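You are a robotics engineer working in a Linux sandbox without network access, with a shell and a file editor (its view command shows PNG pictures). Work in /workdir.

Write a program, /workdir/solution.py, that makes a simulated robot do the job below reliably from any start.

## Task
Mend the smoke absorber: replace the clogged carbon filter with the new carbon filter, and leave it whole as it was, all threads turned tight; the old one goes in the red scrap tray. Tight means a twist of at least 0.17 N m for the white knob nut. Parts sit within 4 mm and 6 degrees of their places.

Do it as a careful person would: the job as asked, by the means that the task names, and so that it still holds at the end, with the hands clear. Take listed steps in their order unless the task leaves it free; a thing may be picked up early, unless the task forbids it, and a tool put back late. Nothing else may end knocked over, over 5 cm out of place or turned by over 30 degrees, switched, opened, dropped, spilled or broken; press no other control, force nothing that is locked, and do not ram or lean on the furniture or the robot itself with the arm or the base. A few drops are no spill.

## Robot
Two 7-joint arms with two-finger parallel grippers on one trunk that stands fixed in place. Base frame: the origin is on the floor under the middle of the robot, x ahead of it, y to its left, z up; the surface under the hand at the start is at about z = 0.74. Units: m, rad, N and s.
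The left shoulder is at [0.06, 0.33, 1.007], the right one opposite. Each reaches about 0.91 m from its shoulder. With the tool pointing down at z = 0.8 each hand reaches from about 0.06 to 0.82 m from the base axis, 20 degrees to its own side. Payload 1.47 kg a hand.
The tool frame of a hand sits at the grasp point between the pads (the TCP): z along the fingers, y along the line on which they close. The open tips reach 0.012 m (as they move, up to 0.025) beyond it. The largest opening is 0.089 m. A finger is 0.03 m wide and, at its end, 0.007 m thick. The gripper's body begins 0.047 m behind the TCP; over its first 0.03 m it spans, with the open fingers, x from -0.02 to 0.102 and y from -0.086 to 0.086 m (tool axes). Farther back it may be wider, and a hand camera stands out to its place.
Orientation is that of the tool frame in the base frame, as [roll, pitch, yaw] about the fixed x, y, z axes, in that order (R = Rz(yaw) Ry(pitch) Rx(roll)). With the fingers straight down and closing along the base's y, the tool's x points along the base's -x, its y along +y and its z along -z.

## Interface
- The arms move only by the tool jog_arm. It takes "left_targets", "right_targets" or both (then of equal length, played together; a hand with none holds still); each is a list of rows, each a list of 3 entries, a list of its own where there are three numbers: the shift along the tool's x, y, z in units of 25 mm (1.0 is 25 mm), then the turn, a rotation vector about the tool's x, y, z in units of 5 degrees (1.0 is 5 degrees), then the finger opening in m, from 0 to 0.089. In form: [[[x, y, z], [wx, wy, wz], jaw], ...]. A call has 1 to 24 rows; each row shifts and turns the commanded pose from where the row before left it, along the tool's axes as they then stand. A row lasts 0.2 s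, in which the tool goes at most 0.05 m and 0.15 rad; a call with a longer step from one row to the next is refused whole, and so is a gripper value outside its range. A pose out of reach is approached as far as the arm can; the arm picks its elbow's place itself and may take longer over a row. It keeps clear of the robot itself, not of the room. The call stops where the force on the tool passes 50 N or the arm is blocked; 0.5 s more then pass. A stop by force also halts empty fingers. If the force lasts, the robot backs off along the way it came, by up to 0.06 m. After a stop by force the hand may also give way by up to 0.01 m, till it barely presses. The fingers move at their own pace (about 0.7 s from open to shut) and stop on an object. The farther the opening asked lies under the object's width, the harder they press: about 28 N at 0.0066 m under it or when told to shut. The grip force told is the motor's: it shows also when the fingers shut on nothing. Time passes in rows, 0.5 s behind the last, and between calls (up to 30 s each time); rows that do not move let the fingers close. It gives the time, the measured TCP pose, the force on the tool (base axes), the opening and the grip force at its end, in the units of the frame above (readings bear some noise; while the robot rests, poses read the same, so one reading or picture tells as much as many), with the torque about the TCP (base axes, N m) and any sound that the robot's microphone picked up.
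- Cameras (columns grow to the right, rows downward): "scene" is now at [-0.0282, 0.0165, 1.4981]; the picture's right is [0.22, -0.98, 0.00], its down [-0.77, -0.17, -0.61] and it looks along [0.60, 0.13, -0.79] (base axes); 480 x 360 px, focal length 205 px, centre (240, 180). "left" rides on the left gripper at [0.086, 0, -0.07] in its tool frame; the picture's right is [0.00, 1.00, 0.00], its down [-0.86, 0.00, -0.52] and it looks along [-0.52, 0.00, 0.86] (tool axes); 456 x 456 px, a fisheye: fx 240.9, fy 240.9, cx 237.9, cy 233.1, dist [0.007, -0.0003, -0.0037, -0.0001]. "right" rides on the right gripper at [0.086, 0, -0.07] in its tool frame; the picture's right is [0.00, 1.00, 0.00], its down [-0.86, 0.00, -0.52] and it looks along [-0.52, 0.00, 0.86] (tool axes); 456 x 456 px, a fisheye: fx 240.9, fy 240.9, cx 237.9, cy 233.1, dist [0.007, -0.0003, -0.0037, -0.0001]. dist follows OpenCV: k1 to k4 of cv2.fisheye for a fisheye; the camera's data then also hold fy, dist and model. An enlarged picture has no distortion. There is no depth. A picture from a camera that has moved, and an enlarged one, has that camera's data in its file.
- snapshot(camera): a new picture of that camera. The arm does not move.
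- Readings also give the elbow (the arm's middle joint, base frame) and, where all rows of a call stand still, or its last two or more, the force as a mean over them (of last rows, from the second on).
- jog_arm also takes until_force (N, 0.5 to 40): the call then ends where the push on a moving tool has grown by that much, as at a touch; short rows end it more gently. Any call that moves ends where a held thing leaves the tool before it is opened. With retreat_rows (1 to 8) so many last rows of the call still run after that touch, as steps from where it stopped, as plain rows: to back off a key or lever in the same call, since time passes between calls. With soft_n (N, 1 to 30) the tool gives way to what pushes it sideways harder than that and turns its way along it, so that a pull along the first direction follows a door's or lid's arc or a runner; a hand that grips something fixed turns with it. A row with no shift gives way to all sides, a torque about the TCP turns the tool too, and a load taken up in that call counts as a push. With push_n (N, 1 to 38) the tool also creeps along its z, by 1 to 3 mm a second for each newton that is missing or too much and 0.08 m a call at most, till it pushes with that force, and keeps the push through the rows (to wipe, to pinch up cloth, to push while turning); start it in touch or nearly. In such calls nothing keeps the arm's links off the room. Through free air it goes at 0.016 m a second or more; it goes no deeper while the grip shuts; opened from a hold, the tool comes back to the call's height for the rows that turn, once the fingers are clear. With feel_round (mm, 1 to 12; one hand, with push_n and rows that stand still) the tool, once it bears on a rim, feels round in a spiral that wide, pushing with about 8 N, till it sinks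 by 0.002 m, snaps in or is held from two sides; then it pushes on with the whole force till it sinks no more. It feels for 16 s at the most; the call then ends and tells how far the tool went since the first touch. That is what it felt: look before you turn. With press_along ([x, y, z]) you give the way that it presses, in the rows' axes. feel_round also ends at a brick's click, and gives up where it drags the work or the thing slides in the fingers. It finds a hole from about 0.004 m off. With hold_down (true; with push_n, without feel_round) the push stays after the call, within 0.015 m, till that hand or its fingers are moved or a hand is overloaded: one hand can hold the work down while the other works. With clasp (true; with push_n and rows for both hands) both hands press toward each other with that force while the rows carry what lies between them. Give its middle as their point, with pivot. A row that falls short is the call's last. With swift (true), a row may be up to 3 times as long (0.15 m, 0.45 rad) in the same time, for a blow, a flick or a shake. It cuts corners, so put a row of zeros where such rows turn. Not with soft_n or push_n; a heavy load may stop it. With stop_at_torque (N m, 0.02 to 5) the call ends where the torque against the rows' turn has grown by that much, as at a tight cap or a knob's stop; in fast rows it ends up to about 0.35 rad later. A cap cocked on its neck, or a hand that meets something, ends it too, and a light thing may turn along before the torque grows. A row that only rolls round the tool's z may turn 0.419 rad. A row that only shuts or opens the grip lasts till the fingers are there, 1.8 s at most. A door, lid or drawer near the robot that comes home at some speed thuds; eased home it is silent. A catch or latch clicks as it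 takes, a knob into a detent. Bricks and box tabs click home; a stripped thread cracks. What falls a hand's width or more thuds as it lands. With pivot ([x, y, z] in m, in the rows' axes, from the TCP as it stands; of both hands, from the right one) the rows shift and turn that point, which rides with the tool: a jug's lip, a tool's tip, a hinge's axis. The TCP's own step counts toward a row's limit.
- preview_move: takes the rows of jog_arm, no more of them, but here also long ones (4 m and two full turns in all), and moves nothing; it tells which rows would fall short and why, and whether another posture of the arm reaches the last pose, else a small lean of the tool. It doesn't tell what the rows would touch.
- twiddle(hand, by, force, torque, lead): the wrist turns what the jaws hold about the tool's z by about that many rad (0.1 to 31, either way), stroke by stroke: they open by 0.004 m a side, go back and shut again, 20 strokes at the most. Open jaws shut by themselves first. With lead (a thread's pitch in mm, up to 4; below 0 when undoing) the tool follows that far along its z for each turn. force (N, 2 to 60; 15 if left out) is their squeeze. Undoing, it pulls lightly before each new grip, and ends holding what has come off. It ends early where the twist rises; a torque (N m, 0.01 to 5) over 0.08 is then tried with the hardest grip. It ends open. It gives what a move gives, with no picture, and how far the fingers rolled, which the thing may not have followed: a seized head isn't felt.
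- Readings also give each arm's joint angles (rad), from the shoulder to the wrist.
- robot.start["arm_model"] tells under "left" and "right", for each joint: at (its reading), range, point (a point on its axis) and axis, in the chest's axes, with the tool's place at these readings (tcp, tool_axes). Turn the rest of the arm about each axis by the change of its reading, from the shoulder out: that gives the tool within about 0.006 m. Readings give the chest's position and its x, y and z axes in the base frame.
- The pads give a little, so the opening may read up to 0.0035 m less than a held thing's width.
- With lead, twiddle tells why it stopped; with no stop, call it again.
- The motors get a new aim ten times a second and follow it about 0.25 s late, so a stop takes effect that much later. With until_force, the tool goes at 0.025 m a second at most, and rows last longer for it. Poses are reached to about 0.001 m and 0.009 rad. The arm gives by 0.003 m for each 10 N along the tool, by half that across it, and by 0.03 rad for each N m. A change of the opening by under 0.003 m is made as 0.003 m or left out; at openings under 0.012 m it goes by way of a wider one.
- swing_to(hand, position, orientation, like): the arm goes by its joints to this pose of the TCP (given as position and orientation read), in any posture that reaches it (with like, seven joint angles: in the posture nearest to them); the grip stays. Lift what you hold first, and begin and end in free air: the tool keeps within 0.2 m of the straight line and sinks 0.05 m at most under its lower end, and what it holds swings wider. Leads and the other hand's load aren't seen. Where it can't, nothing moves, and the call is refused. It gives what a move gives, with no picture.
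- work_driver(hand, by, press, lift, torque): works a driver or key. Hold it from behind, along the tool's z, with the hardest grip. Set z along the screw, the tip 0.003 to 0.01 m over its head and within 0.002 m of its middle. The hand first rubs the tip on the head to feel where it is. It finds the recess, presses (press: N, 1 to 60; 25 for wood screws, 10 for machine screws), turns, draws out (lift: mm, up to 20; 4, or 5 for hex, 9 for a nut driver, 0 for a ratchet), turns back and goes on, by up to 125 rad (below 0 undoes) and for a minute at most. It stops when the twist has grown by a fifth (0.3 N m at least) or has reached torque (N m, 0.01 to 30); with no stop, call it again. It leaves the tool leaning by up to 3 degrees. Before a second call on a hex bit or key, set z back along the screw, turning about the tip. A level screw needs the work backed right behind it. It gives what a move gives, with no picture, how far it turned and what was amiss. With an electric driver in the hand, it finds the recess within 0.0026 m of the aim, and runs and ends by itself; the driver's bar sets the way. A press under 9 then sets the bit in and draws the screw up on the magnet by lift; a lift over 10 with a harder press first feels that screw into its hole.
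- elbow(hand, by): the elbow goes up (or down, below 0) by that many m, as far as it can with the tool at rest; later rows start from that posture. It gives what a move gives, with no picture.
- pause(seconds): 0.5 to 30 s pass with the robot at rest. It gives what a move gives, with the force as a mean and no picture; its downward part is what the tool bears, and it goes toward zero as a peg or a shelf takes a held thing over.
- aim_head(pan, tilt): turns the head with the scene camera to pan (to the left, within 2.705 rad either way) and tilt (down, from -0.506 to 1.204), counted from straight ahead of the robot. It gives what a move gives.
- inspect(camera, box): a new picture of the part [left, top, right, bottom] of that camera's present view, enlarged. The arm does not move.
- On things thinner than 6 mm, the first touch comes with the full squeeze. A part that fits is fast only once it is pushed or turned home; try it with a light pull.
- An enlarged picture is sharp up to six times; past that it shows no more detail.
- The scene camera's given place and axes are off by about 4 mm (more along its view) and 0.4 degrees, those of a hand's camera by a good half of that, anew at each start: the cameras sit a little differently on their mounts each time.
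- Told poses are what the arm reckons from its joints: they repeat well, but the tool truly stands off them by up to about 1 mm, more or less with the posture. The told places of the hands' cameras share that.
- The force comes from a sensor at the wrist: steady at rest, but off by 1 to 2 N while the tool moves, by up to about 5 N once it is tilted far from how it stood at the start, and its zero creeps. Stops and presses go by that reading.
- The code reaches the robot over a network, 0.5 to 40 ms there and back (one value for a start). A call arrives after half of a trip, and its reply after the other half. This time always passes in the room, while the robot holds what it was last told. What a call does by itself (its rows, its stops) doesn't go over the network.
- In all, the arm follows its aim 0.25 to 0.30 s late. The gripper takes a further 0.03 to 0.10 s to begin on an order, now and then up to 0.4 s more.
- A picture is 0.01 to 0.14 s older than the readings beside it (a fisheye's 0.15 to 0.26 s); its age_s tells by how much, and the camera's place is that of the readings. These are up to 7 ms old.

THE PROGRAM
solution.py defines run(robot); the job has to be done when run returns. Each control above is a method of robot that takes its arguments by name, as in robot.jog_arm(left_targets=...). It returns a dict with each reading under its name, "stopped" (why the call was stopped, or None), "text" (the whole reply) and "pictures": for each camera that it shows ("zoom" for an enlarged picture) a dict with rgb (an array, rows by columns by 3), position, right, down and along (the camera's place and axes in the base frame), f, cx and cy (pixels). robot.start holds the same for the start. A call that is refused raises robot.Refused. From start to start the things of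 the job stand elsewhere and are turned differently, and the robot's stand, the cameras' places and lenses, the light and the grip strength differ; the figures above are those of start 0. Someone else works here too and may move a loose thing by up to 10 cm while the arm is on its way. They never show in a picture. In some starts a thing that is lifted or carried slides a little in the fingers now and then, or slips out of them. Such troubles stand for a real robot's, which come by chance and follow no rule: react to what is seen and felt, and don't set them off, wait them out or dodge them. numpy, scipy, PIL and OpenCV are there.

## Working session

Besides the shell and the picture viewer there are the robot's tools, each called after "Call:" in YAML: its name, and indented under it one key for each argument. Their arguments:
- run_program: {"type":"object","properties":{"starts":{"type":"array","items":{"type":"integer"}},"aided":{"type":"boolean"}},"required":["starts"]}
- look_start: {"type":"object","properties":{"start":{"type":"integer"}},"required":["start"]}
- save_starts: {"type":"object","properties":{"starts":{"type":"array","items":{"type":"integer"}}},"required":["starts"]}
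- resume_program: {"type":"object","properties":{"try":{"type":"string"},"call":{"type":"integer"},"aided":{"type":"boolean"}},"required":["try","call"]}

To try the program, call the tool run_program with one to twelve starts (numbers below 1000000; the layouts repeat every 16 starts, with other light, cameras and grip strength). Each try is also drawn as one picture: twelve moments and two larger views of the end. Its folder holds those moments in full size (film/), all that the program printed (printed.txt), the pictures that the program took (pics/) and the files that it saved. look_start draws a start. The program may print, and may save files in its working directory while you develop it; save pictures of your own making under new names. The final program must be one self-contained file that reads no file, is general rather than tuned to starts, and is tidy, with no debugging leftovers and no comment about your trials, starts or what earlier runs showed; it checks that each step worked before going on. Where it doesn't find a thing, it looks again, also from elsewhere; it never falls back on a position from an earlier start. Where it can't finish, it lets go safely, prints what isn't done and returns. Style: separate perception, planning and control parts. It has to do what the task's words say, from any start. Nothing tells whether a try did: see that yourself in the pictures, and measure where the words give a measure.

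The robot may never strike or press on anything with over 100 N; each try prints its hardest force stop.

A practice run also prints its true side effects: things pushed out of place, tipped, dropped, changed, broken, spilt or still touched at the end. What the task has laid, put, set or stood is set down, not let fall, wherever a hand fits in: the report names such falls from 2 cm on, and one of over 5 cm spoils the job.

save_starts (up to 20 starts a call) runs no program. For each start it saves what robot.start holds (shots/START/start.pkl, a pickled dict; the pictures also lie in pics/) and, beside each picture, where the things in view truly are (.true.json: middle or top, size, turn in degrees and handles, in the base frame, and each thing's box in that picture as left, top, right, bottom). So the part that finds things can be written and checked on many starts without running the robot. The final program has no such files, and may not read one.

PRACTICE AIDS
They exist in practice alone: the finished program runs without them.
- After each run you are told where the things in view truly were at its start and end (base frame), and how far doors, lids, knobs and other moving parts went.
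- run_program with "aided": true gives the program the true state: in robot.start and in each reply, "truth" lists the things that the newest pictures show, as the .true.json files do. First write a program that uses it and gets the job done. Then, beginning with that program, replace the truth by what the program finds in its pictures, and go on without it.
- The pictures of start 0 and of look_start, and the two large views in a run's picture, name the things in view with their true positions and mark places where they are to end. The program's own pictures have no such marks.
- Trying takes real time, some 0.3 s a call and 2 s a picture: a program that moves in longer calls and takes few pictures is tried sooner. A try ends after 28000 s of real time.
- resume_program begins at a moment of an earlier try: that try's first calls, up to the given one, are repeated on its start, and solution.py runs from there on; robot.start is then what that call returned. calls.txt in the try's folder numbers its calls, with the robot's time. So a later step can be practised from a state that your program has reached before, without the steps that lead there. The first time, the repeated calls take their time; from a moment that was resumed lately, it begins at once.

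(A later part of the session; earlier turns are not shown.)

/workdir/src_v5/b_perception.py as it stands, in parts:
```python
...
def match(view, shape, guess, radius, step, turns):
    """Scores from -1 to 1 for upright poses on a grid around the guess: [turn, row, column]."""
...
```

Call:
run_program:
  starts: [300,301,302,303,304,305,306,307,308,309,310,311]

```text
start 300: the program ran to its end; ended at 835 s after 445 calls; force stops 0; side effects: none; picture: runs/044_start300/film.png
truly, at the start (base frame, m): smoke absorber middle [0.633, 0.123, 0.783], turned 4.0 degrees; new carbon filter middle [0.621, -0.118, 0.754], turned -77.0 degrees; absorber grille middle [0.633, 0.123, 0.822], turned 4.0 degrees; white knob nut middle [0.558, 0.118, 0.822], turned 4.0 degrees; white knob nut middle [0.708, 0.128, 0.822], turned 4.0 degrees; clogged carbon filter middle [0.633, 0.123, 0.792], turned 4.0 degrees; red scrap tray top [0.4, 0.085, 0.744], turned 0.0 degrees; scrap tray middle [0.4, 0.085, 0.754], turned 0.0 degrees; leaflet middle [0.672, 0.327, 0.873], turned 4.0 degrees
truly, at the end (base frame, m): smoke absorber middle [0.634, 0.123, 0.783], turned 4.0 degrees; new carbon filter middle [0.633, 0.123, 0.792], turned -176.0 degrees; absorber grille middle [0.633, 0.123, 0.822], turned 4.0 degrees; white knob nut middle [0.559, 0.117, 0.822], turned -71.0 degrees; white knob nut middle [0.709, 0.129, 0.822], turned -79.0 degrees; clogged carbon filter middle [0.4, 0.085, 0.758], turned 0.0 degrees; red scrap tray top [0.4, 0.085, 0.744], turned 0.0 degrees; leaflet middle [0.672, 0.327, 0.873], turned 4.0 degrees; scrap tray middle [0.4, 0.085, 0.754], turned 0.0 degrees
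truly, parts that move: brown kit box inner wall turns from 90 (shut) to 0 (open) degrees: 0 at the start, 0 to 0 on the way, 0 at the end; brown kit box wall top turns from 90 (shut) to 0 (open) degrees: -0 at the start, -0 to -0 on the way, -0 at the end; brown kit box left front ear turns from 90 (shut) to 0 (open) degrees: -0 at the start, -0 to -0 on the way, -0 at the end; brown kit box front wall turns from 90 (shut) to 0 (open) degrees: -0 at the start, -0 to -0 on the way, -0 at the end; brown kit box right front ear turns from 90 (shut) to 0 (open) degrees: -0 at the start, -0 to -0 on the way, -0 at the end
The smoke absorber is mended.

start 301: the program ran to its end; ended at 780 s after 414 calls; force stops 0; side effects: none; picture: runs/044_start301/film.png
truly, at the start (base frame, m): smoke absorber middle [0.692, 0.005, 0.783], turned -23.0 degrees; new carbon filter middle [0.452, -0.103, 0.754], turned 121.0 degrees; absorber grille middle [0.692, 0.005, 0.822], turned -23.0 degrees; white knob nut middle [0.622, 0.034, 0.822], turned -23.0 degrees; white knob nut middle [0.761, -0.024, 0.822], turned -23.0 degrees; clogged carbon filter middle [0.692, 0.005, 0.792], turned -23.0 degrees; red scrap tray top [0.4, 0.085, 0.744], turned 0.0 degrees; scrap tray middle [0.4, 0.085, 0.754], turned 0.0 degrees; leaflet middle [0.607, 0.339, 0.873], turned 8.0 degrees
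truly, at the end (base frame, m): smoke absorber middle [0.691, 0.006, 0.783], turned -23.0 degrees; new carbon filter middle [0.691, 0.006, 0.792], turned 157.0 degrees; absorber grille middle [0.692, 0.005, 0.822], turned -23.0 degrees; white knob nut middle [0.622, 0.034, 0.822], turned -56.0 degrees; white knob nut middle [0.76, -0.023, 0.822], turned -102.0 degrees; clogged carbon filter middle [0.4, 0.086, 0.758], turned 0.0 degrees; red scrap tray top [0.4, 0.085, 0.744], turned 0.0 degrees; leaflet middle [0.607, 0.339, 0.873], turned 8.0 degrees; scrap tray middle [0.4, 0.085, 0.754], turned 0.0 degrees
truly, parts that move: brown kit box inner wall turns from 90 (shut) to 0 (open) degrees: 0 at the start, 0 to 0 on the way, 0 at the end; brown kit box wall top turns from 90 (shut) to 0 (open) degrees: -0 at the start, -0 to -0 on the way, -0 at the end; brown kit box right front ear turns from 90 (shut) to 0 (open) degrees: -0 at the start, -0 to -0 on the way, -0 at the end; brown kit box front wall turns from 90 (shut) to 0 (open) degrees: -0 at the start, -0 to -0 on the way, -0 at the end; brown kit box left front ear turns from 90 (shut) to 0 (open) degrees: -0 at the start, -0 to -0 on the way, -0 at the end
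The smoke absorber is mended.

start 302: the program ran to its end; ended at 776 s after 406 calls; force stops 0; side effects: none; picture: runs/044_start302/film.png
truly, at the start (base frame, m): smoke absorber middle [0.694, 0.04, 0.783], turned 32.0 degrees; new carbon filter middle [0.43, -0.125, 0.754], turned 173.0 degrees; absorber grille middle [0.694, 0.04, 0.822], turned 32.0 degrees; white knob nut middle [0.631, 0.0, 0.822], turned 32.0 degrees; white knob nut middle [0.758, 0.079, 0.822], turned 32.0 degrees; clogged carbon filter middle [0.694, 0.04, 0.792], turned 32.0 degrees; red scrap tray top [0.451, 0.072, 0.744], turned 2.0 degrees; scrap tray middle [0.451, 0.072, 0.754], turned 2.0 degrees; leaflet middle [0.618, 0.334, 0.873], turned -9.0 degrees
truly, at the end (base frame, m): smoke absorber middle [0.696, 0.04, 0.783], turned 32.0 degrees; new carbon filter middle [0.696, 0.04, 0.792], turned -148.0 degrees; absorber grille middle [0.695, 0.04, 0.822], turned 32.0 degrees; white knob nut middle [0.632, 0.001, 0.822], turned -46.0 degrees; white knob nut middle [0.759, 0.08, 0.822], turned 45.0 degrees; clogged carbon filter middle [0.451, 0.072, 0.758], turned 92.0 degrees; red scrap tray top [0.451, 0.072, 0.744], turned 2.0 degrees; leaflet middle [0.618, 0.334, 0.873], turned -9.0 degrees
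truly, parts that move: brown kit box inner wall turns from 90 (shut) to 0 (open) degrees: 0 at the start, 0 to 0 on the way, 0 at the end; brown kit box wall top turns from 90 (shut) to 0 (open) degrees: -0 at the start, -0 to -0 on the way, -0 at the end; brown kit box left front ear turns from 90 (shut) to 0 (open) degrees: -0 at the start, -0 to -0 on the way, -0 at the end; brown kit box front wall turns from 90 (shut) to 0 (open) degrees: -0 at the start, -0 to -0 on the way, -0 at the end; brown kit box right front ear turns from 90 (shut) to 0 (open) degrees: -0 at the start, -0 to -0 on the way, -0 at the end
The smoke absorber is mended.

start 303: the program ran to its end; ended at 750 s after 405 calls; force stops 0; side effects: none; picture: runs/044_start303/film.png
truly, at the start (base frame, m): smoke absorber middle [0.651, 0.161, 0.783], turned 3.0 degrees; new carbon filter middle [0.696, -0.064, 0.754], turned -89.0 degrees; absorber grille middle [0.651, 0.161, 0.822], turned 3.0 degrees; white knob nut middle [0.576, 0.156, 0.822], turned 3.0 degrees; white knob nut middle [0.726, 0.165, 0.822], turned 3.0 degrees; clogged carbon filter middle [0.651, 0.161, 0.792], turned 3.0 degrees; red scrap tray top [0.434, -0.001, 0.744], turned 16.0 degrees; leaflet middle [0.65, 0.371, 0.873], turned 1.0 degrees; scrap tray middle [0.434, -0.001, 0.754], turned 16.0 degrees
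truly, at the end (base frame, m): smoke absorber middle [0.65, 0.161, 0.783], turned 3.0 degrees; new carbon filter middle [0.65, 0.16, 0.792], turned 3.0 degrees; absorber grille middle [0.651, 0.16, 0.822], turned 3.0 degrees; white knob nut middle [0.576, 0.157, 0.822], turned -73.0 degrees; white knob nut middle [0.725, 0.165, 0.822], turned 17.0 degrees; clogged carbon filter middle [0.434, -0.001, 0.758], turned 16.0 degrees; red scrap tray top [0.434, -0.001, 0.744], turned 16.0 degrees; leaflet middle [0.65, 0.372, 0.873], turned 1.0 degrees
truly, parts that move: brown kit box inner wall turns from 90 (shut) to 0 (open) degrees: 0 at the start, 0 to 0 on the way, 0 at the end
The smoke absorber is mended.

start 304: the program ran to its end; ended at 730 s after 383 calls; force stops 0; side effects: none; picture: runs/044_start304/film.png
truly, at the start (base frame, m): smoke absorber middle [0.645, 0.164, 0.783], turned 59.0 degrees; new carbon filter middle [0.441, -0.012, 0.754], turned 164.0 degrees; absorber grille middle [0.645, 0.164, 0.822], turned 59.0 degrees; white knob nut middle [0.606, 0.101, 0.822], turned 59.0 degrees; white knob nut middle [0.684, 0.228, 0.822], turned 59.0 degrees; clogged carbon filter middle [0.645, 0.164, 0.792], turned 59.0 degrees; red scrap tray top [0.427, 0.171, 0.744], turned -5.0 degrees; scrap tray middle [0.427, 0.171, 0.754], turned -5.0 degrees; leaflet middle [0.515, 0.44, 0.873], turned -6.0 degrees
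truly, at the end (base frame, m): smoke absorber middle [0.646, 0.166, 0.783], turned 59.0 degrees; new carbon filter middle [0.645, 0.165, 0.792], turned 59.0 degrees; absorber grille middle [0.646, 0.165, 0.822], turned 58.0 degrees; white knob nut middle [0.607, 0.102, 0.822], turned -177.0 degrees; white knob nut middle [0.685, 0.23, 0.822], turned -22.0 degrees; clogged carbon filter middle [0.427, 0.17, 0.758], turned 84.0 degrees; red scrap tray top [0.427, 0.171, 0.744], turned -5.0 degrees; leaflet middle [0.515, 0.44, 0.873], turned -6.0 degrees; scrap tray middle [0.427, 0.171, 0.754], turned -5.0 degrees
truly, parts that move: brown kit box inner wall turns from 90 (shut) to 0 (open) degrees: 0 at the start, 0 to 0 on the way, 0 at the end
The smoke absorber is mended.

start 305: the program ran to its end; ended at 910 s after 490 calls; force stops 0; side effects: none; picture: runs/044_start305/film.png
truly, at the start (base frame, m): smoke absorber middle [0.684, -0.016, 0.783], turned 35.0 degrees; new carbon filter middle [0.446, -0.104, 0.754], turned 12.0 degrees; absorber grille middle [0.684, -0.016, 0.822], turned 35.0 degrees; white knob nut middle [0.623, -0.059, 0.822], turned 35.0 degrees; white knob nut middle [0.746, 0.027, 0.822], turned 35.0 degrees; clogged carbon filter middle [0.684, -0.016, 0.792], turned 35.0 degrees; red scrap tray top [0.4, 0.085, 0.744], turned 0.0 degrees; scrap tray middle [0.4, 0.085, 0.754], turned 0.0 degrees; leaflet middle [0.646, 0.345, 0.873], turned 3.0 degrees
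truly, at the end (base frame, m): smoke absorber middle [0.685, -0.016, 0.783], turned 35.0 degrees; new carbon filter middle [0.687, -0.015, 0.792], turned 35.0 degrees; absorber grille middle [0.685, -0.016, 0.822], turned 35.0 degrees; white knob nut middle [0.624, -0.059, 0.822], turned -47.0 degrees; white knob nut middle [0.747, 0.027, 0.822], turned 36.0 degrees; clogged carbon filter middle [0.4, 0.085, 0.758], turned 0.0 degrees; red scrap tray top [0.4, 0.085, 0.744], turned 0.0 degrees; leaflet middle [0.646, 0.345, 0.873], turned 3.0 degrees; scrap tray middle [0.4, 0.085, 0.754], turned 0.0 degrees
truly, parts that move: brown kit box inner wall turns from 90 (shut) to 0 (open) degrees: 0 at the start, 0 to 0 on the way, 0 at the end; brown kit box wall top turns from 90 (shut) to 0 (open) degrees: -0 at the start, -0 to -0 on the way, -0 at the end; brown kit box left front ear turns from 90 (shut) to 0 (open) degrees: -0 at the start, -0 to -0 on the way, -0 at the end; brown kit box front wall turns from 90 (shut) to 0 (open) degrees: -0 at the start, -0 to -0 on the way, -0 at the end; brown kit box right front ear turns from 90 (shut) to 0 (open) degrees: -0 at the start, -0 to -0 on the way, -0 at the end
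The smoke absorber is mended.

start 306: the program ran to its end; ended at 847 s after 452 calls; force stops 0; side effects: none; picture: runs/044_start306/film.png
truly, at the start (base frame, m): smoke absorber middle [0.696, -0.044, 0.783], turned -53.0 degrees; new carbon filter middle [0.438, -0.094, 0.754], turned -102.0 degrees; absorber grille middle [0.696, -0.044, 0.822], turned -53.0 degrees; white knob nut middle [0.651, 0.016, 0.822], turned -53.0 degrees; white knob nut middle [0.742, -0.104, 0.822], turned -53.0 degrees; clogged carbon filter middle [0.696, -0.044, 0.792], turned -53.0 degrees; red scrap tray top [0.45, 0.085, 0.744], turned 0.0 degrees; scrap tray middle [0.45, 0.085, 0.754], turned 0.0 degrees; leaflet middle [0.622, 0.32, 0.873], turned 1.0 degrees
truly, at the end (base frame, m): smoke absorber middle [0.696, -0.043, 0.783], turned -53.0 degrees; new carbon filter middle [0.696, -0.043, 0.792], turned -53.0 degrees; absorber grille middle [0.697, -0.043, 0.822], turned -53.0 degrees; white knob nut middle [0.651, 0.016, 0.822], turned -103.0 degrees; white knob nut middle [0.742, -0.103, 0.822], turned 24.0 degrees; clogged carbon filter middle [0.45, 0.085, 0.758], turned -90.0 degrees; red scrap tray top [0.45, 0.085, 0.744], turned 0.0 degrees; leaflet middle [0.622, 0.32, 0.873], turned 1.0 degrees; scrap tray middle [0.45, 0.085, 0.754], turned 0.0 degrees
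truly, parts that move: brown kit box inner wall turns from 90 (shut) to 0 (open) degrees: 0 at the start, 0 to 0 on the way, 0 at the end; brown kit box left front ear turns from 90 (shut) to 0 (open) degrees: -0 at the start, -0 to -0 on the way, -0 at the end; brown kit box front wall turns from 90 (shut) to 0 (open) degrees: -0 at the start, -0 to -0 on the way, -0 at the end
The smoke absorber is mended.

start 307: the program ran to its end; ended at 740 s after 390 calls; force stops 0; side effects: none; picture: runs/044_start307/film.png
truly, at the start (base frame, m): smoke absorber middle [0.671, 0.12, 0.783], turned 0.0 degrees; new carbon filter middle [0.454, -0.064, 0.754], turned 132.0 degrees; absorber grille middle [0.671, 0.12, 0.822], turned 0.0 degrees; white knob nut middle [0.596, 0.12, 0.822], turned 0.0 degrees; white knob nut middle [0.746, 0.12, 0.822], turned 0.0 degrees; clogged carbon filter middle [0.671, 0.12, 0.792], turned 0.0 degrees; red scrap tray top [0.679, -0.088, 0.744], turned 109.0 degrees; leaflet middle [0.683, 0.325, 0.873], turned 5.0 degrees; scrap tray middle [0.679, -0.088, 0.754], turned 109.0 degrees
truly, at the end (base frame, m): smoke absorber middle [0.67, 0.119, 0.783], turned 0.0 degrees; new carbon filter middle [0.669, 0.119, 0.792], turned 180.0 degrees; absorber grille middle [0.67, 0.119, 0.822], turned 0.0 degrees; white knob nut middle [0.595, 0.119, 0.822], turned 54.0 degrees; white knob nut middle [0.745, 0.119, 0.822], turned -97.0 degrees; clogged carbon filter middle [0.679, -0.087, 0.758], turned 19.0 degrees; red scrap tray top [0.679, -0.088, 0.744], turned 109.0 degrees; leaflet middle [0.683, 0.325, 0.873], turned 5.0 degrees
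The smoke absorber is mended.

start 308: the program ran to its end; ended at 759 s after 391 calls; force stops 0; side effects: none; picture: runs/044_start308/film.png
truly, at the start (base frame, m): smoke absorber middle [0.698, 0.046, 0.783], turned 52.0 degrees; new carbon filter middle [0.489, -0.107, 0.754], turned -23.0 degrees; absorber grille middle [0.698, 0.046, 0.822], turned 52.0 degrees; white knob nut middle [0.651, -0.013, 0.822], turned 52.0 degrees; white knob nut middle [0.745, 0.105, 0.822], turned 52.0 degrees; clogged carbon filter middle [0.698, 0.046, 0.792], turned 52.0 degrees; red scrap tray top [0.45, 0.085, 0.744], turned 0.0 degrees; scrap tray middle [0.45, 0.085, 0.754], turned 0.0 degrees; leaflet middle [0.674, 0.324, 0.873], turned 10.0 degrees
truly, at the end (base frame, m): smoke absorber middle [0.699, 0.046, 0.783], turned 51.0 degrees; new carbon filter middle [0.7, 0.045, 0.792], turned 51.0 degrees; absorber grille middle [0.698, 0.046, 0.822], turned 51.0 degrees; white knob nut middle [0.652, -0.012, 0.822], turned 60.0 degrees; white knob nut middle [0.746, 0.105, 0.822], turned -25.0 degrees; clogged carbon filter middle [0.449, 0.085, 0.758], turned 90.0 degrees; red scrap tray top [0.45, 0.085, 0.744], turned 0.0 degrees; leaflet middle [0.674, 0.324, 0.873], turned 10.0 degrees; scrap tray middle [0.45, 0.085, 0.754], turned 0.0 degrees
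truly, parts that move: brown kit box inner wall turns from 90 (shut) to 0 (open) degrees: 0 at the start, 0 to 0 on the way, 0 at the end
The smoke absorber is mended.

start 309: the program ran to its end; ended at 848 s after 451 calls; force stops 0; side effects: none; picture: runs/044_start309/film.png
truly, at the start (base frame, m): smoke absorber middle [0.681, -0.047, 0.783], turned -16.0 degrees; new carbon filter middle [0.45, -0.099, 0.754], turned 69.0 degrees; absorber grille middle [0.681, -0.047, 0.822], turned -16.0 degrees; white knob nut middle [0.608, -0.026, 0.822], turned -16.0 degrees; white knob nut middle [0.753, -0.067, 0.822], turned -16.0 degrees; clogged carbon filter middle [0.681, -0.047, 0.792], turned -16.0 degrees; red scrap tray top [0.45, 0.085, 0.744], turned 0.0 degrees; scrap tray middle [0.45, 0.085, 0.754], turned 0.0 degrees; leaflet middle [0.717, 0.32, 0.873], turned 6.0 degrees
truly, at the end (base frame, m): smoke absorber middle [0.68, -0.047, 0.783], turned -15.0 degrees; new carbon filter middle [0.68, -0.046, 0.792], turned -15.0 degrees; absorber grille middle [0.68, -0.046, 0.822], turned -16.0 degrees; white knob nut middle [0.607, -0.027, 0.822], turned -25.0 degrees; white knob nut middle [0.752, -0.067, 0.822], turned -53.0 degrees; clogged carbon filter middle [0.451, 0.086, 0.758], turned 0.0 degrees; red scrap tray top [0.45, 0.085, 0.744], turned 0.0 degrees; scrap tray middle [0.45, 0.085, 0.754], turned 0.0 degrees
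truly, parts that move: brown kit box inner wall turns from 90 (shut) to 0 (open) degrees: 0 at the start, 0 to 0 on the way, 0 at the end; brown kit box wall top turns from 90 (shut) to 0 (open) degrees: -0 at the start, -0 to -0 on the way, -0 at the end; brown kit box right front ear turns from 90 (shut) to 0 (open) degrees: -0 at the start, -0 to -0 on the way, -0 at the end
The smoke absorber is mended.

start 310: the program ran to its end; ended at 950 s after 497 calls; force stops 0; side effects: none; picture: runs/044_start310/film.png
truly, at the start (base frame, m): smoke absorber middle [0.669, 0.042, 0.783], turned 30.0 degrees; new carbon filter middle [0.403, -0.105, 0.754], turned 113.0 degrees; absorber grille middle [0.669, 0.042, 0.822], turned 30.0 degrees; white knob nut middle [0.604, 0.004, 0.822], turned 30.0 degrees; clogged carbon filter middle [0.669, 0.042, 0.792], turned 30.0 degrees; red scrap tray top [0.4, 0.085, 0.744], turned 0.0 degrees; leaflet middle [0.557, 0.344, 0.873], turned 5.0 degrees; scrap tray middle [0.4, 0.085, 0.754], turned 0.0 degrees
truly, at the end (base frame, m): smoke absorber middle [0.668, 0.04, 0.783], turned 30.0 degrees; new carbon filter middle [0.669, 0.04, 0.792], turned 30.0 degrees; absorber grille middle [0.668, 0.04, 0.822], turned 30.0 degrees; white knob nut middle [0.603, 0.002, 0.822], turned -46.0 degrees; white knob nut middle [0.733, 0.078, 0.822], turned -66.0 degrees; clogged carbon filter middle [0.4, 0.086, 0.758], turned 0.0 degrees; red scrap tray top [0.4, 0.085, 0.744], turned 0.0 degrees; leaflet middle [0.557, 0.344, 0.873], turned 5.0 degrees; scrap tray middle [0.4, 0.085, 0.754], turned 0.0 degrees
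truly, parts that move: brown kit box inner wall turns from 90 (shut) to 0 (open) degrees: 0 at the start, 0 to 0 on the way, 0 at the end; brown kit box wall top turns from 90 (shut) to 0 (open) degrees: -0 at the start, -0 to -0 on the way, -0 at the end; brown kit box left front ear turns from 90 (shut) to 0 (open) degrees: -0 at the start, -0 to -0 on the way, -0 at the end; brown kit box front wall turns from 90 (shut) to 0 (open) degrees: -0 at the start, -0 to -0 on the way, -0 at the end; brown kit box right front ear turns from 90 (shut) to 0 (open) degrees: -0 at the start, -0 to -0 on the way, -0 at the end
The smoke absorber is mended.

start 311: the program ran to its end; ended at 745 s after 391 calls; force stops 0; side effects: none; picture: runs/044_start311/film.png
truly, at the start (base frame, m): smoke absorber middle [0.669, 0.074, 0.783], turned 26.0 degrees; new carbon filter middle [0.407, -0.11, 0.754], turned 10.0 degrees; absorber grille middle [0.669, 0.074, 0.822], turned 26.0 degrees; white knob nut middle [0.601, 0.042, 0.822], turned 26.0 degrees; white knob nut middle [0.736, 0.107, 0.822], turned 26.0 degrees; clogged carbon filter middle [0.669, 0.074, 0.792], turned 26.0 degrees; red scrap tray top [0.4, 0.085, 0.744], turned 0.0 degrees; leaflet middle [0.564, 0.347, 0.873], turned -2.0 degrees; scrap tray middle [0.4, 0.085, 0.754], turned 0.0 degrees
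truly, at the end (base frame, m): smoke absorber middle [0.67, 0.075, 0.783], turned 25.0 degrees; new carbon filter middle [0.67, 0.076, 0.792], turned 25.0 degrees; absorber grille middle [0.669, 0.075, 0.822], turned 26.0 degrees; white knob nut middle [0.602, 0.043, 0.822], turned -53.0 degrees; white knob nut middle [0.738, 0.107, 0.822], turned -56.0 degrees; clogged carbon filter middle [0.4, 0.086, 0.758], turned 0.0 degrees; red scrap tray top [0.4, 0.085, 0.744], turned 0.0 degrees; leaflet middle [0.564, 0.347, 0.873], turned -2.0 degrees; scrap tray middle [0.4, 0.085, 0.754], turned 0.0 degrees
truly, parts that move: brown kit box inner wall turns from 90 (shut) to 0 (open) degrees: 0 at the start, 0 to 0 on the way, 0 at the end; brown kit box wall top turns from 90 (shut) to 0 (open) degrees: -0 at the start, -0 to -0 on the way, -0 at the end; brown kit box left front ear turns from 90 (shut) to 0 (open) degrees: -0 at the start, -0 to -0 on the way, -0 at the end; brown kit box front wall turns from 90 (shut) to 0 (open) degrees: -0 at the start, -0 to -0 on the way, -0 at the end; brown kit box right front ear turns from 90 (shut) to 0 (open) degrees: -0 at the start, -0 to -0 on the way, -0 at the end
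The smoke absorber is mended.
```

```bash
cd /workdir && head -5 runs/044_start300/calls.txt | cut -c1-250 && cat pm.py && ls runs/044_start300 runs/044_start300/pics | head -30 && cat > pat.py <<'E'
import sys,re
for r in sys.argv[1:]:
    s=''
    n=0
    for l in open(f'runs/{r}/calls.txt'):
        m=re.match(r'\s*(\d+)',l)
        if not m: continue
        k=int(m.group(1))
        c='I' if 'inspect' in l else 'T' if 'twiddle' in l else 'S' if 'swing' in l else 'h' if 'aim_head' in l else 'n' if 'snapshot' in l else 'p' if 'preview' in l else '.'
        if k%50==0: s+=f'[{k}]'
        s+=c
    print(r,s.count('I'),s)
E
python pat.py 044_start30{0,1,2,3,4,5,6,7,8,9} 044_start31{0,1}
```

```text
1 4.0 s swing_to
2 7.7 s swing_to
3 8.9 s aim_head
4 9.9 s pause
5 9.9 s snapshot
import sys,glob,os
from PIL import Image, ImageDraw
def sheet(items,out,cols=6,size=250):
    rows=(len(items)+cols-1)//cols
    im=Image.new('RGB',(cols*size,rows*size))
    for i,(p,t) in enumerate(items):
        a=Image.open(p).convert('RGB'); a.thumbnail((size,size)); im.paste(a,((i%cols)*size,(i//cols)*size))
        ImageDraw.Draw(im).text(((i%cols)*size+3,(i//cols)*size+3),t,fill=(255,255,0))
    im.save(out)
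run=sys.argv[1]; lo,hi=int(sys.argv[2]),int(sys.argv[3])
P=[p for p in sorted(glob.glob(f'runs/{run}/pics/*.png')) if lo<=int(os.path.basename(p)[:3])<=hi]
print([os.path.basename(p) for p in P])
sheet([(p,os.path.basename(p)[:-4]) for p in P],sys.argv[4])
runs/044_start300:
calls.txt
film
film.png
pics
printed.txt
solution.py

runs/044_start300/pics:
000_left.json
000_left.png
000_right.json
000_right.png
000_scene.json
000_scene.png
006_scene.json
006_scene.png
007_zoom.json
007_zoom.png
011_zoom.json
011_zoom.png
015_zoom.json
015_zoom.png
020_zoom.json
020_zoom.png
024_zoom.json
024_zoom.png
037_zoom.json
037_zoom.png
041_zoom.json
044_start300 57 SSh.nISS.IS.ISS.IS.I.......S..IS.ISS.IS.IS.ISS.IS[50].I..........S..I.S.I.I............................[100]...........I......IS.I.I..........................[150]............I.......ISSSS.IS.ISS.IS.I.......I.....[200].ISS.I.......I..I......IS.I.....SS..IS.IS.ISSS.I..[250].....I..I....S..ISSSS..I.......I..I....S..I.S.I...[300]....I..I..I.........S..I.I........................[350]TTTT....SS..I.......I..I..I.........SSS..I.I......[400]..................TTTT....S..I..........S..ISS
044_start301 46 SSSSh.nISS.IS.ISS.ISSSS.IS.ISS.ISS.I...........S.[50].I.SSSS.I.I......................................I[100]......I.SSSS.I.I..................................[150]......I......ISSSS..I.......I......ISSSS..ISS.....[200]..I..I......ISSS.I.......I..I......IS.I.......I..I[250]....S..I.S.I.......I..I..I........SSS..I.I........[300]................TTTT.....SSSS.I.......I..I..I.....[350]....S..I.I........................TTTT....SSSS..I.[400].........S..ISS
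044_start302 46 SSSSSSh.nISS.IS.ISS.IS.I..........S..ISSSS.IS.ISS[50].I.S.I.I.......................................I..[100].....I.SSSS.I.I...................................[150]...I......IS..I.......I......IS.I.......I..I......[200]ISS..I.......I..I....S..ISSSS.I.......I..I....S..I[250].SSSS.I.......I..I..I........S..I.I...............[300].........TTTT.....SSSS.I.......I..I..I........SSS.[350].I.I........................TTTT....S..I..........[400].S..ISS
044_start303 49 SSSh.nISS.IS.IS.ISS.IS.I..........S..I.S.I.I.....[50].................................I......IS.I.I....[100]..................................I......IS..I....[150]...I......ISS.I.......I..I..I......ISSS.IS.ISS.IS.[200]ISSSS.I.......I..I....SSS..IS.I.......I..I....S..I[250].S.I.......I..I..I.........SSS..I.I...............[300].........TTTT....S..IS.......I..I..I.........SSS..[350]I.I........................TTTT....S..I...........[400]S..ISS
044_start304 44 SSSh.nISS.IS.IS.ISSS.IS.I..........S..I.S.I.I....[50]..................................I......ISS.I.I..[100]....................................I......IS..I..[150].....I......IS.ISS.......I..I......IS.I.......I..I[200].......IS.I.......I..I....S..I.S.I.......I..I..I..[250].......S..I.I........................TTTT....S..I.[300]......I..I..I........S.S..I.I.....................[350]...TTTT....S..ISS...........S..ISS
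044_start305 65 SSSSSh.nISS.IS.ISS.IS.I...........S..ISSSS.IS.ISS[50].I.S.I.I......................................I...[100]...IS.I.I......................................I..[150]....ISSSS.I.......I......ISSSS..I.......I..I......[200]IS.ISS.......I..I.......ISSSS.I.......I..I....S..I[250].SSSS.I.......I..I..I........SSS..I.I.............[300]...........TTTT....S..I.....S..IS.ISS.ISS.IS.ISS.I[350]S.IS.ISS.IS.IS.ISS.IS.......S.....S..IS.ISS.IS.IS.[400]ISS.IS.IS.......I..I..I........S..I.I.............[450]...........TTTT....SSSS.I..........S..ISS
044_start306 57 SSSSSSh.nISS.IS.ISS.IS.ISS..........S..ISSSS.IS.I[50]SS.I.S.I.I......................................I.[100].....I.SSSS.I.I...................................[150]...I......ISSS..I.......I......ISSSS..I.......I..I[200]......IS.I.......I..I......ISSSS.I.......I..I....S[250]..I.S.I.......I..I..I........SSS..I.I.............[300]...........TTTT.....SSS.I.....SS..IS.IS.ISS.ISS.IS[350].ISS.IS.IS.ISS.ISS.I.......I..I..I........S..I.I..[400]......................TTTT....SS..ISS..........S..[450]ISS
044_start307 46 SSSSh.nISS.IS.ISS.IS.I..........S..I.S.I.I.......[50]...............................I......IS.I.I......[100].................................I......IS..I.....[150]..I......ISSSS.IS.ISS.IS.I.......I..I......ISSSS.I[200].......I..I......IS.I.......I..I....S..I.S.I......[250].I..I..I..........S..I.I........................TT[300]TT....S..I.......I..I..I.........S..I.I...........[350].............TTTT....S..I..........S..ISS
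044_start308 45 SSSSh.nISS.IS.ISS.ISS.I...........S..I.S.I.I.....[50].................................I......IS.I.I....[100]...................................I......ISS..I..[150].....I......IS.I.......I..I......IS.I.......I..I..[200]....I..I.....S..IS.I.......I..I....S..I.SS.I......[250].I..I..I............S..I.I........................[300]TTTT....S..I.......I..I..I........S..I.I..........[350]..............TTTT....S..I..........S..ISS
044_start309 53 SSSSSSh.nISS.IS.ISS.IS.I..........S..ISSSS.IS.ISS[50].I.S.I.I.....................................S..I.[100].....I.SSSS.I.I...................................[150]....I......ISSSS..I.......I......ISSSSS..I.......I[200]..I......IS.I.......I..I....S..ISSSSS.I......S..IS[250].ISS.IS.IS.ISS.IS.I.......I..I....S..I.SSSS.I.SSS.[300]S.......I..I..I.........SSS..I.I..................[350]......TTTT.....SSSS.I.......I..I..I........S..I.I.[400].......................TTTT....S..I...........S..I[450]SS
044_start310 71 SSSSSh.nISS.IS.ISS.ISS.ISS..........S..I.S.I.I...[50]...................................I......IS.I.I..[100]....................................I......ISSSS.I[150]S.ISS.IS.I......S..IS.ISS.IS.IS.ISS.IS.IS.ISS.ISSS[200]S..IS.ISS.IS.IS.ISS.ISSSS.IS.ISS.IS.IS.ISS.IS.IS.I[250]SS.IS.I.......I......ISSSS.I.......I..I......ISSS.[300]I.......I..I......IS.I.......I..I....S..I.SSSS.IS.[350]......I..I..I.........SSS..I.I....................[400]....TTTT....S..I.......I..I..I........SSS..I.I....[450]....................TTTT....S..I..........S..ISS
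044_start311 46 SSh.nISS.IS.ISS.IS.ISS..........S..I.S.I.I.......[50]...............................I......IS.I.I......[100]................................I......ISSSS.IS.IS[150]S.IS.I.......I......IS.I.......I..I......IS.I.....[200]..I..I......IS.I.......I..I....S..ISSSS.I.......I.[250].I..I........SSS..I.I........................TTTT.[300]...S..IS.......I..I..I........SSS..I.I............[350]............TTTT....S..ISS..........S..ISS
```

```bash
cd /workdir && python pm.py 044_start305 315 445 m305.png && python pm.py 044_start310 135 265 m310.png && python pm.py 044_start306 315 400 m306.png && python pm.py 044_start309 215 300 m309.png && python pm.py 044_start300 20 275 m300.png
```

```text
['326_zoom.png', '328_zoom.png', '367_zoom.png', '376_zoom.png', '379_zoom.png', '384_zoom.png', '388_zoom.png', '391_zoom.png', '395_zoom.png', '398_zoom.png', '401_zoom.png', '406_zoom.png', '409_zoom.png', '412_zoom.png', '416_zoom.png', '435_zoom.png', '438_zoom.png', '442_zoom.png', '445_zoom.png']
['165_zoom.png', '173_zoom.png', '180_zoom.png', '183_zoom.png', '187_zoom.png', '191_zoom.png', '202_zoom.png', '205_zoom.png', '209_zoom.png', '213_zoom.png', '216_zoom.png', '220_zoom.png', '224_zoom.png', '227_zoom.png', '231_zoom.png', '239_zoom.png', '242_zoom.png', '247_zoom.png', '250_zoom.png', '253_zoom.png', '257_zoom.png', '264_zoom.png']
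['325_zoom.png', '327_zoom.png', '368_zoom.png', '379_zoom.png', '382_zoom.png', '385_zoom.png', '389_zoom.png', '393_zoom.png', '396_zoom.png', '400_zoom.png']
['216_zoom.png', '224_zoom.png', '233_zoom.png', '236_zoom.png', '244_zoom.png', '247_zoom.png', '256_zoom.png', '259_zoom.png', '267_zoom.png', '275_zoom.png', '285_zoom.png', '289_zoom.png', '293_zoom.png', '296_zoom.png', '299_zoom.png']
['020_zoom.png', '024_zoom.png', '037_zoom.png', '041_zoom.png', '046_zoom.png', '050_zoom.png', '053_zoom.png', '058_zoom.png', '062_zoom.png', '078_zoom.png', '083_zoom.png', '085_zoom.png', '135_zoom.png', '143_zoom.png', '146_zoom.png', '148_zoom.png', '193_zoom.png', '202_zoom.png', '209_zoom.png', '212_zoom.png', '216_zoom.png', '219_zoom.png', '228_zoom.png', '236_zoom.png', '240_zoom.png', '249_zoom.png', '252_zoom.png', '259_zoom.png', '263_zoom.png', '273_zoom.png']
```

View /workdir/m305.png

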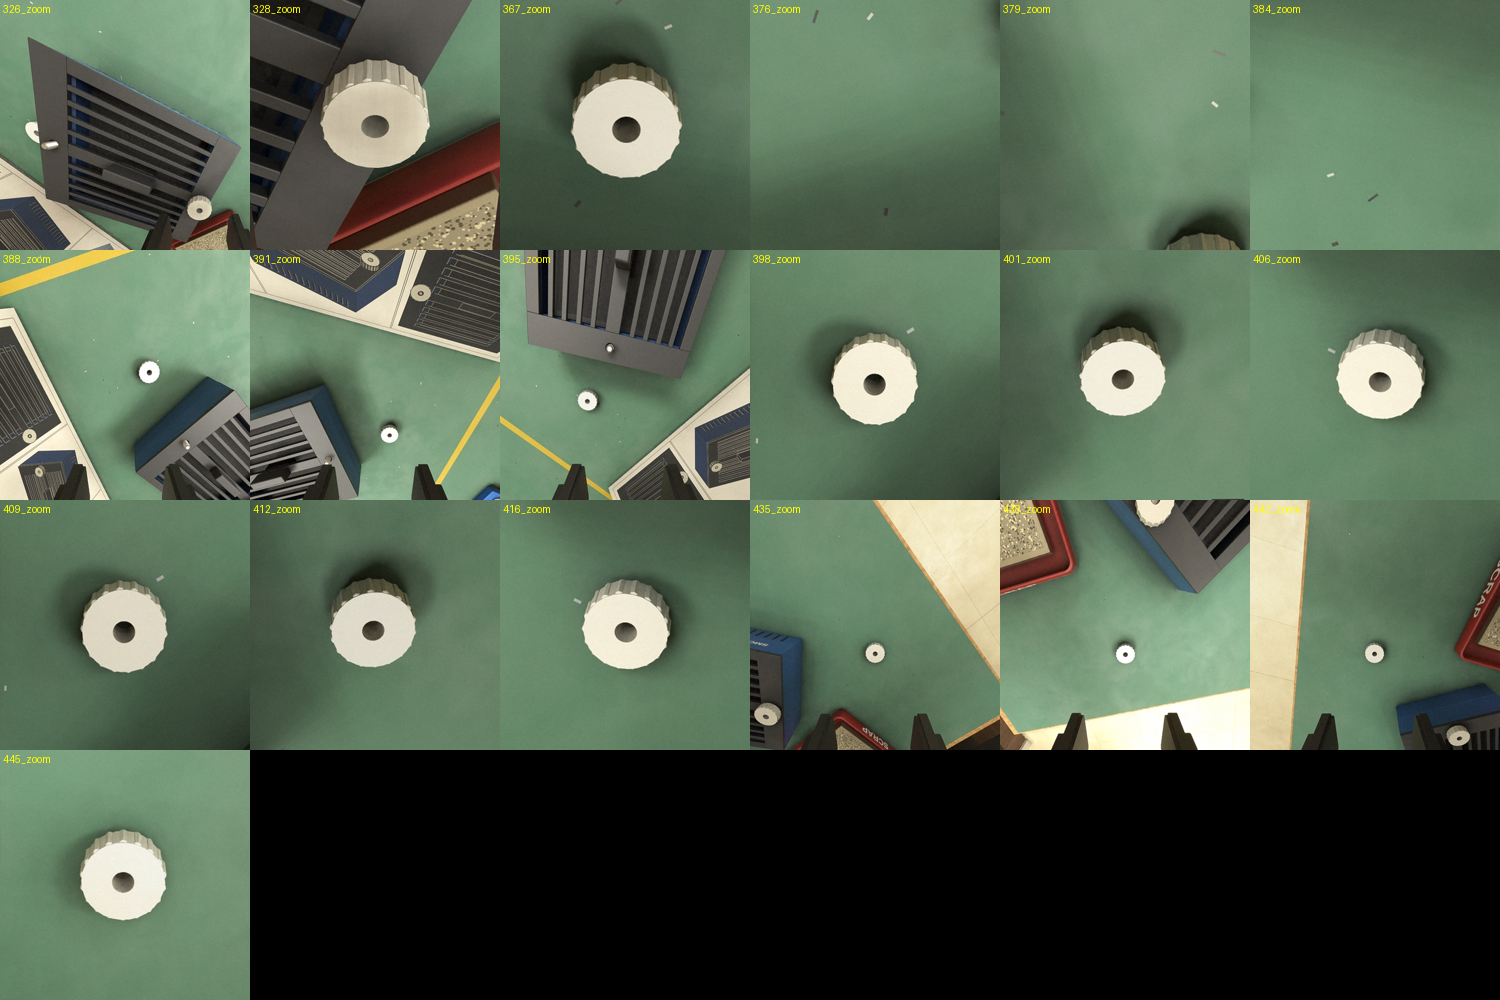

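View /workdir/m310.png

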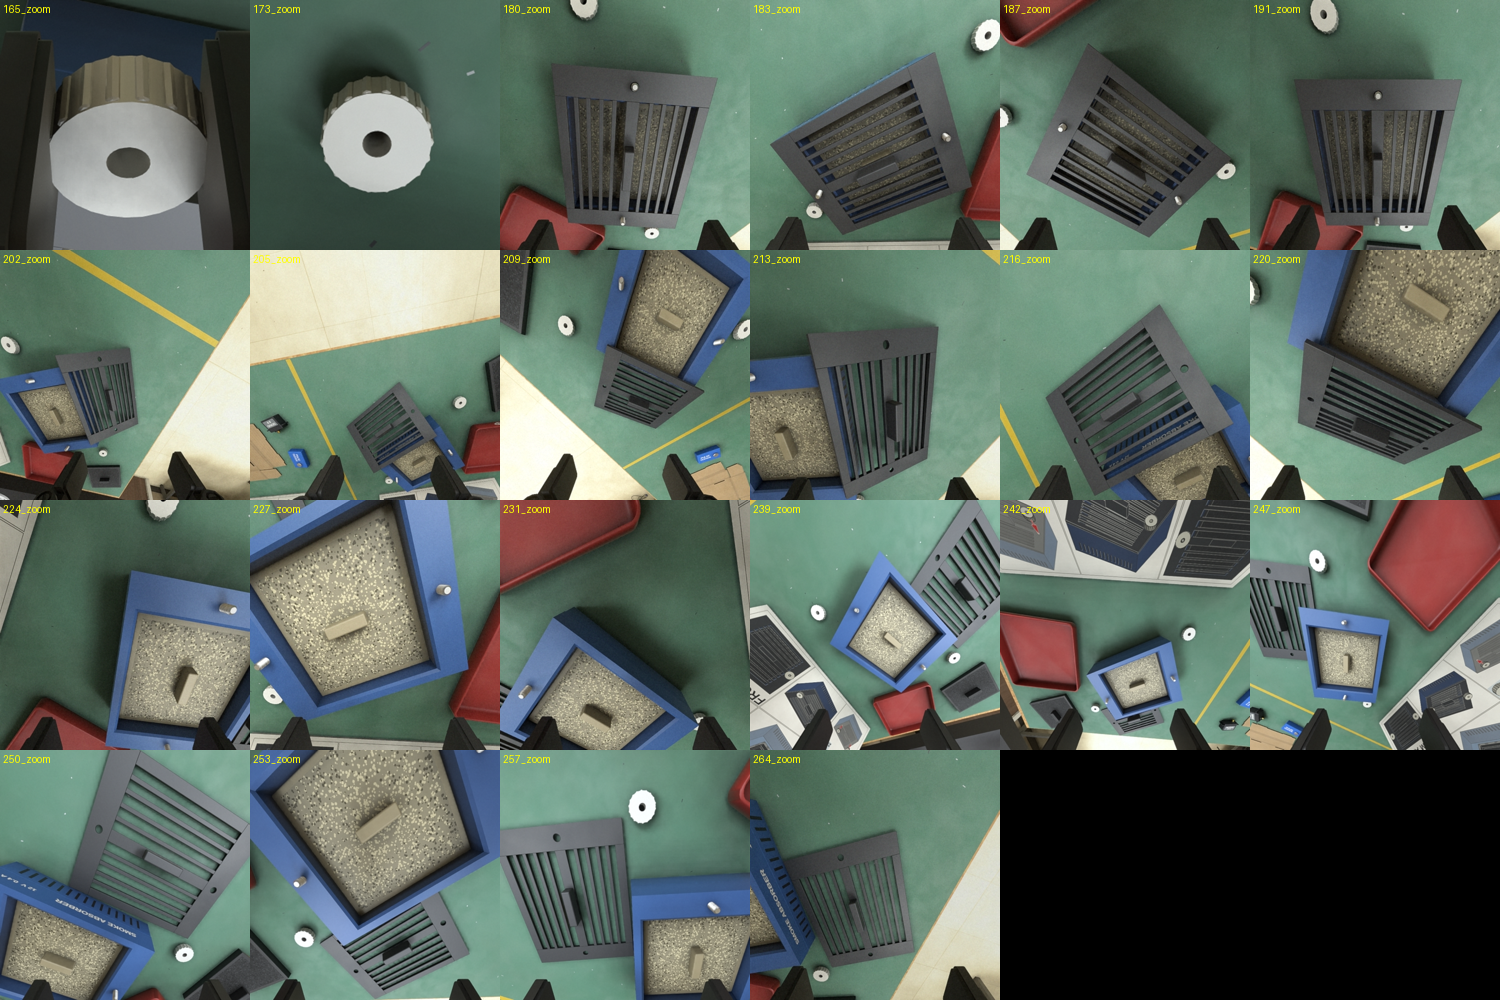

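```bash
cd /workdir && sed -n '158,265p' runs/044_start310/calls.txt | tr '\n' ';' ; echo; cat runs/044_start310/printed.txt; ls runs/044_start310/film; cat runs/044_start310/pics/202_zoom.json | cut -c1-600
```

```text
158 282.1 s jog_arm;159 282.1 s inspect;160 283.8 s jog_arm;161 284.6 s jog_arm;162 288.1 s jog_arm;163 289.3 s jog_arm;164 291.7 s jog_arm;165 294.1 s jog_arm;166 295.1 s swing_to;167 296.4 s jog_arm;168 297.2 s jog_arm;169 297.2 s inspect;170 300.4 s swing_to;171 301.1 s jog_arm;172 301.1 s inspect;173 304.4 s swing_to;174 307.6 s swing_to;175 308.3 s jog_arm;176 308.4 s inspect;177 314.1 s swing_to;178 314.8 s jog_arm;179 314.9 s inspect;180 318.0 s swing_to;181 318.8 s jog_arm;182 318.8 s inspect;183 321.9 s swing_to;184 325.1 s swing_to;185 325.8 s jog_arm;186 325.9 s inspect;187 335.0 s swing_to;188 335.7 s jog_arm;189 335.8 s inspect;190 338.9 s swing_to;191 339.7 s jog_arm;192 339.7 s inspect;193 342.8 s swing_to;194 345.9 s swing_to;195 346.7 s jog_arm;196 346.7 s inspect;197 353.1 s swing_to;198 355.2 s swing_to;199 356.7 s swing_to;200 358.0 s swing_to;201 359.2 s jog_arm;202 360.0 s jog_arm;203 360.0 s inspect;204 363.1 s swing_to;205 364.7 s jog_arm;206 364.7 s inspect;207 367.9 s swing_to;208 371.0 s swing_to;209 371.8 s jog_arm;210 371.8 s inspect;211 377.3 s swing_to;212 378.1 s jog_arm;213 378.1 s inspect;214 381.2 s swing_to;215 382.0 s jog_arm;216 382.0 s inspect;217 385.2 s swing_to;218 388.3 s swing_to;219 389.1 s jog_arm;220 389.1 s inspect;221 396.9 s swing_to;222 398.8 s swing_to;223 400.4 s swing_to;224 402.7 s swing_to;225 404.2 s jog_arm;226 404.3 s inspect;227 407.4 s swing_to;228 408.2 s jog_arm;229 408.2 s inspect;230 411.3 s swing_to;231 414.4 s swing_to;232 415.2 s jog_arm;233 415.2 s inspect;234 423.3 s swing_to;235 424.1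 s jog_arm;236 424.1 s inspect;237 427.3 s swing_to;238 428.0 s jog_arm;239 428.1 s inspect;240 431.2 s swing_to;241 434.3 s swing_to;242 435.1 s jog_arm;243 435.1 s inspect;244 440.6 s swing_to;245 441.4 s jog_arm;246 441.4 s inspect;247 444.6 s swing_to;248 445.3 s jog_arm;249 445.4 s inspect;250 448.5 s swing_to;251 451.6 s swing_to;252 452.4 s jog_arm;253 452.4 s inspect;254 459.7 s swing_to;255 460.5 s jog_arm;256 460.5 s inspect;257 461.9 s jog_arm;258 462.9 s jog_arm;259 468.0 s jog_arm;260 469.2 s jog_arm;261 474.6 s jog_arm;262 476.2 s jog_arm;263 476.9 s jog_arm;264 476.9 s inspect;265 477.9 s jog_arm;
The smoke absorber is mended.
00_0s.png
01_35s.png
02_73s.png
03_99s.png
04_148s.png
05_209s.png
06_296s.png
07_423s.png
08_588s.png
09_692s.png
10_818s.png
11_950s.png
{"position": [0.775, -0.0502, 1.0254], "right": [0.365, -0.931, -0.0014], "down": [-0.7974, -0.3135, 0.5157], "along": [-0.4806, -0.1871, -0.8568], "f": 202.0, "cx": 229.8, "cy": 335.8, "age_s": 0.182}
```

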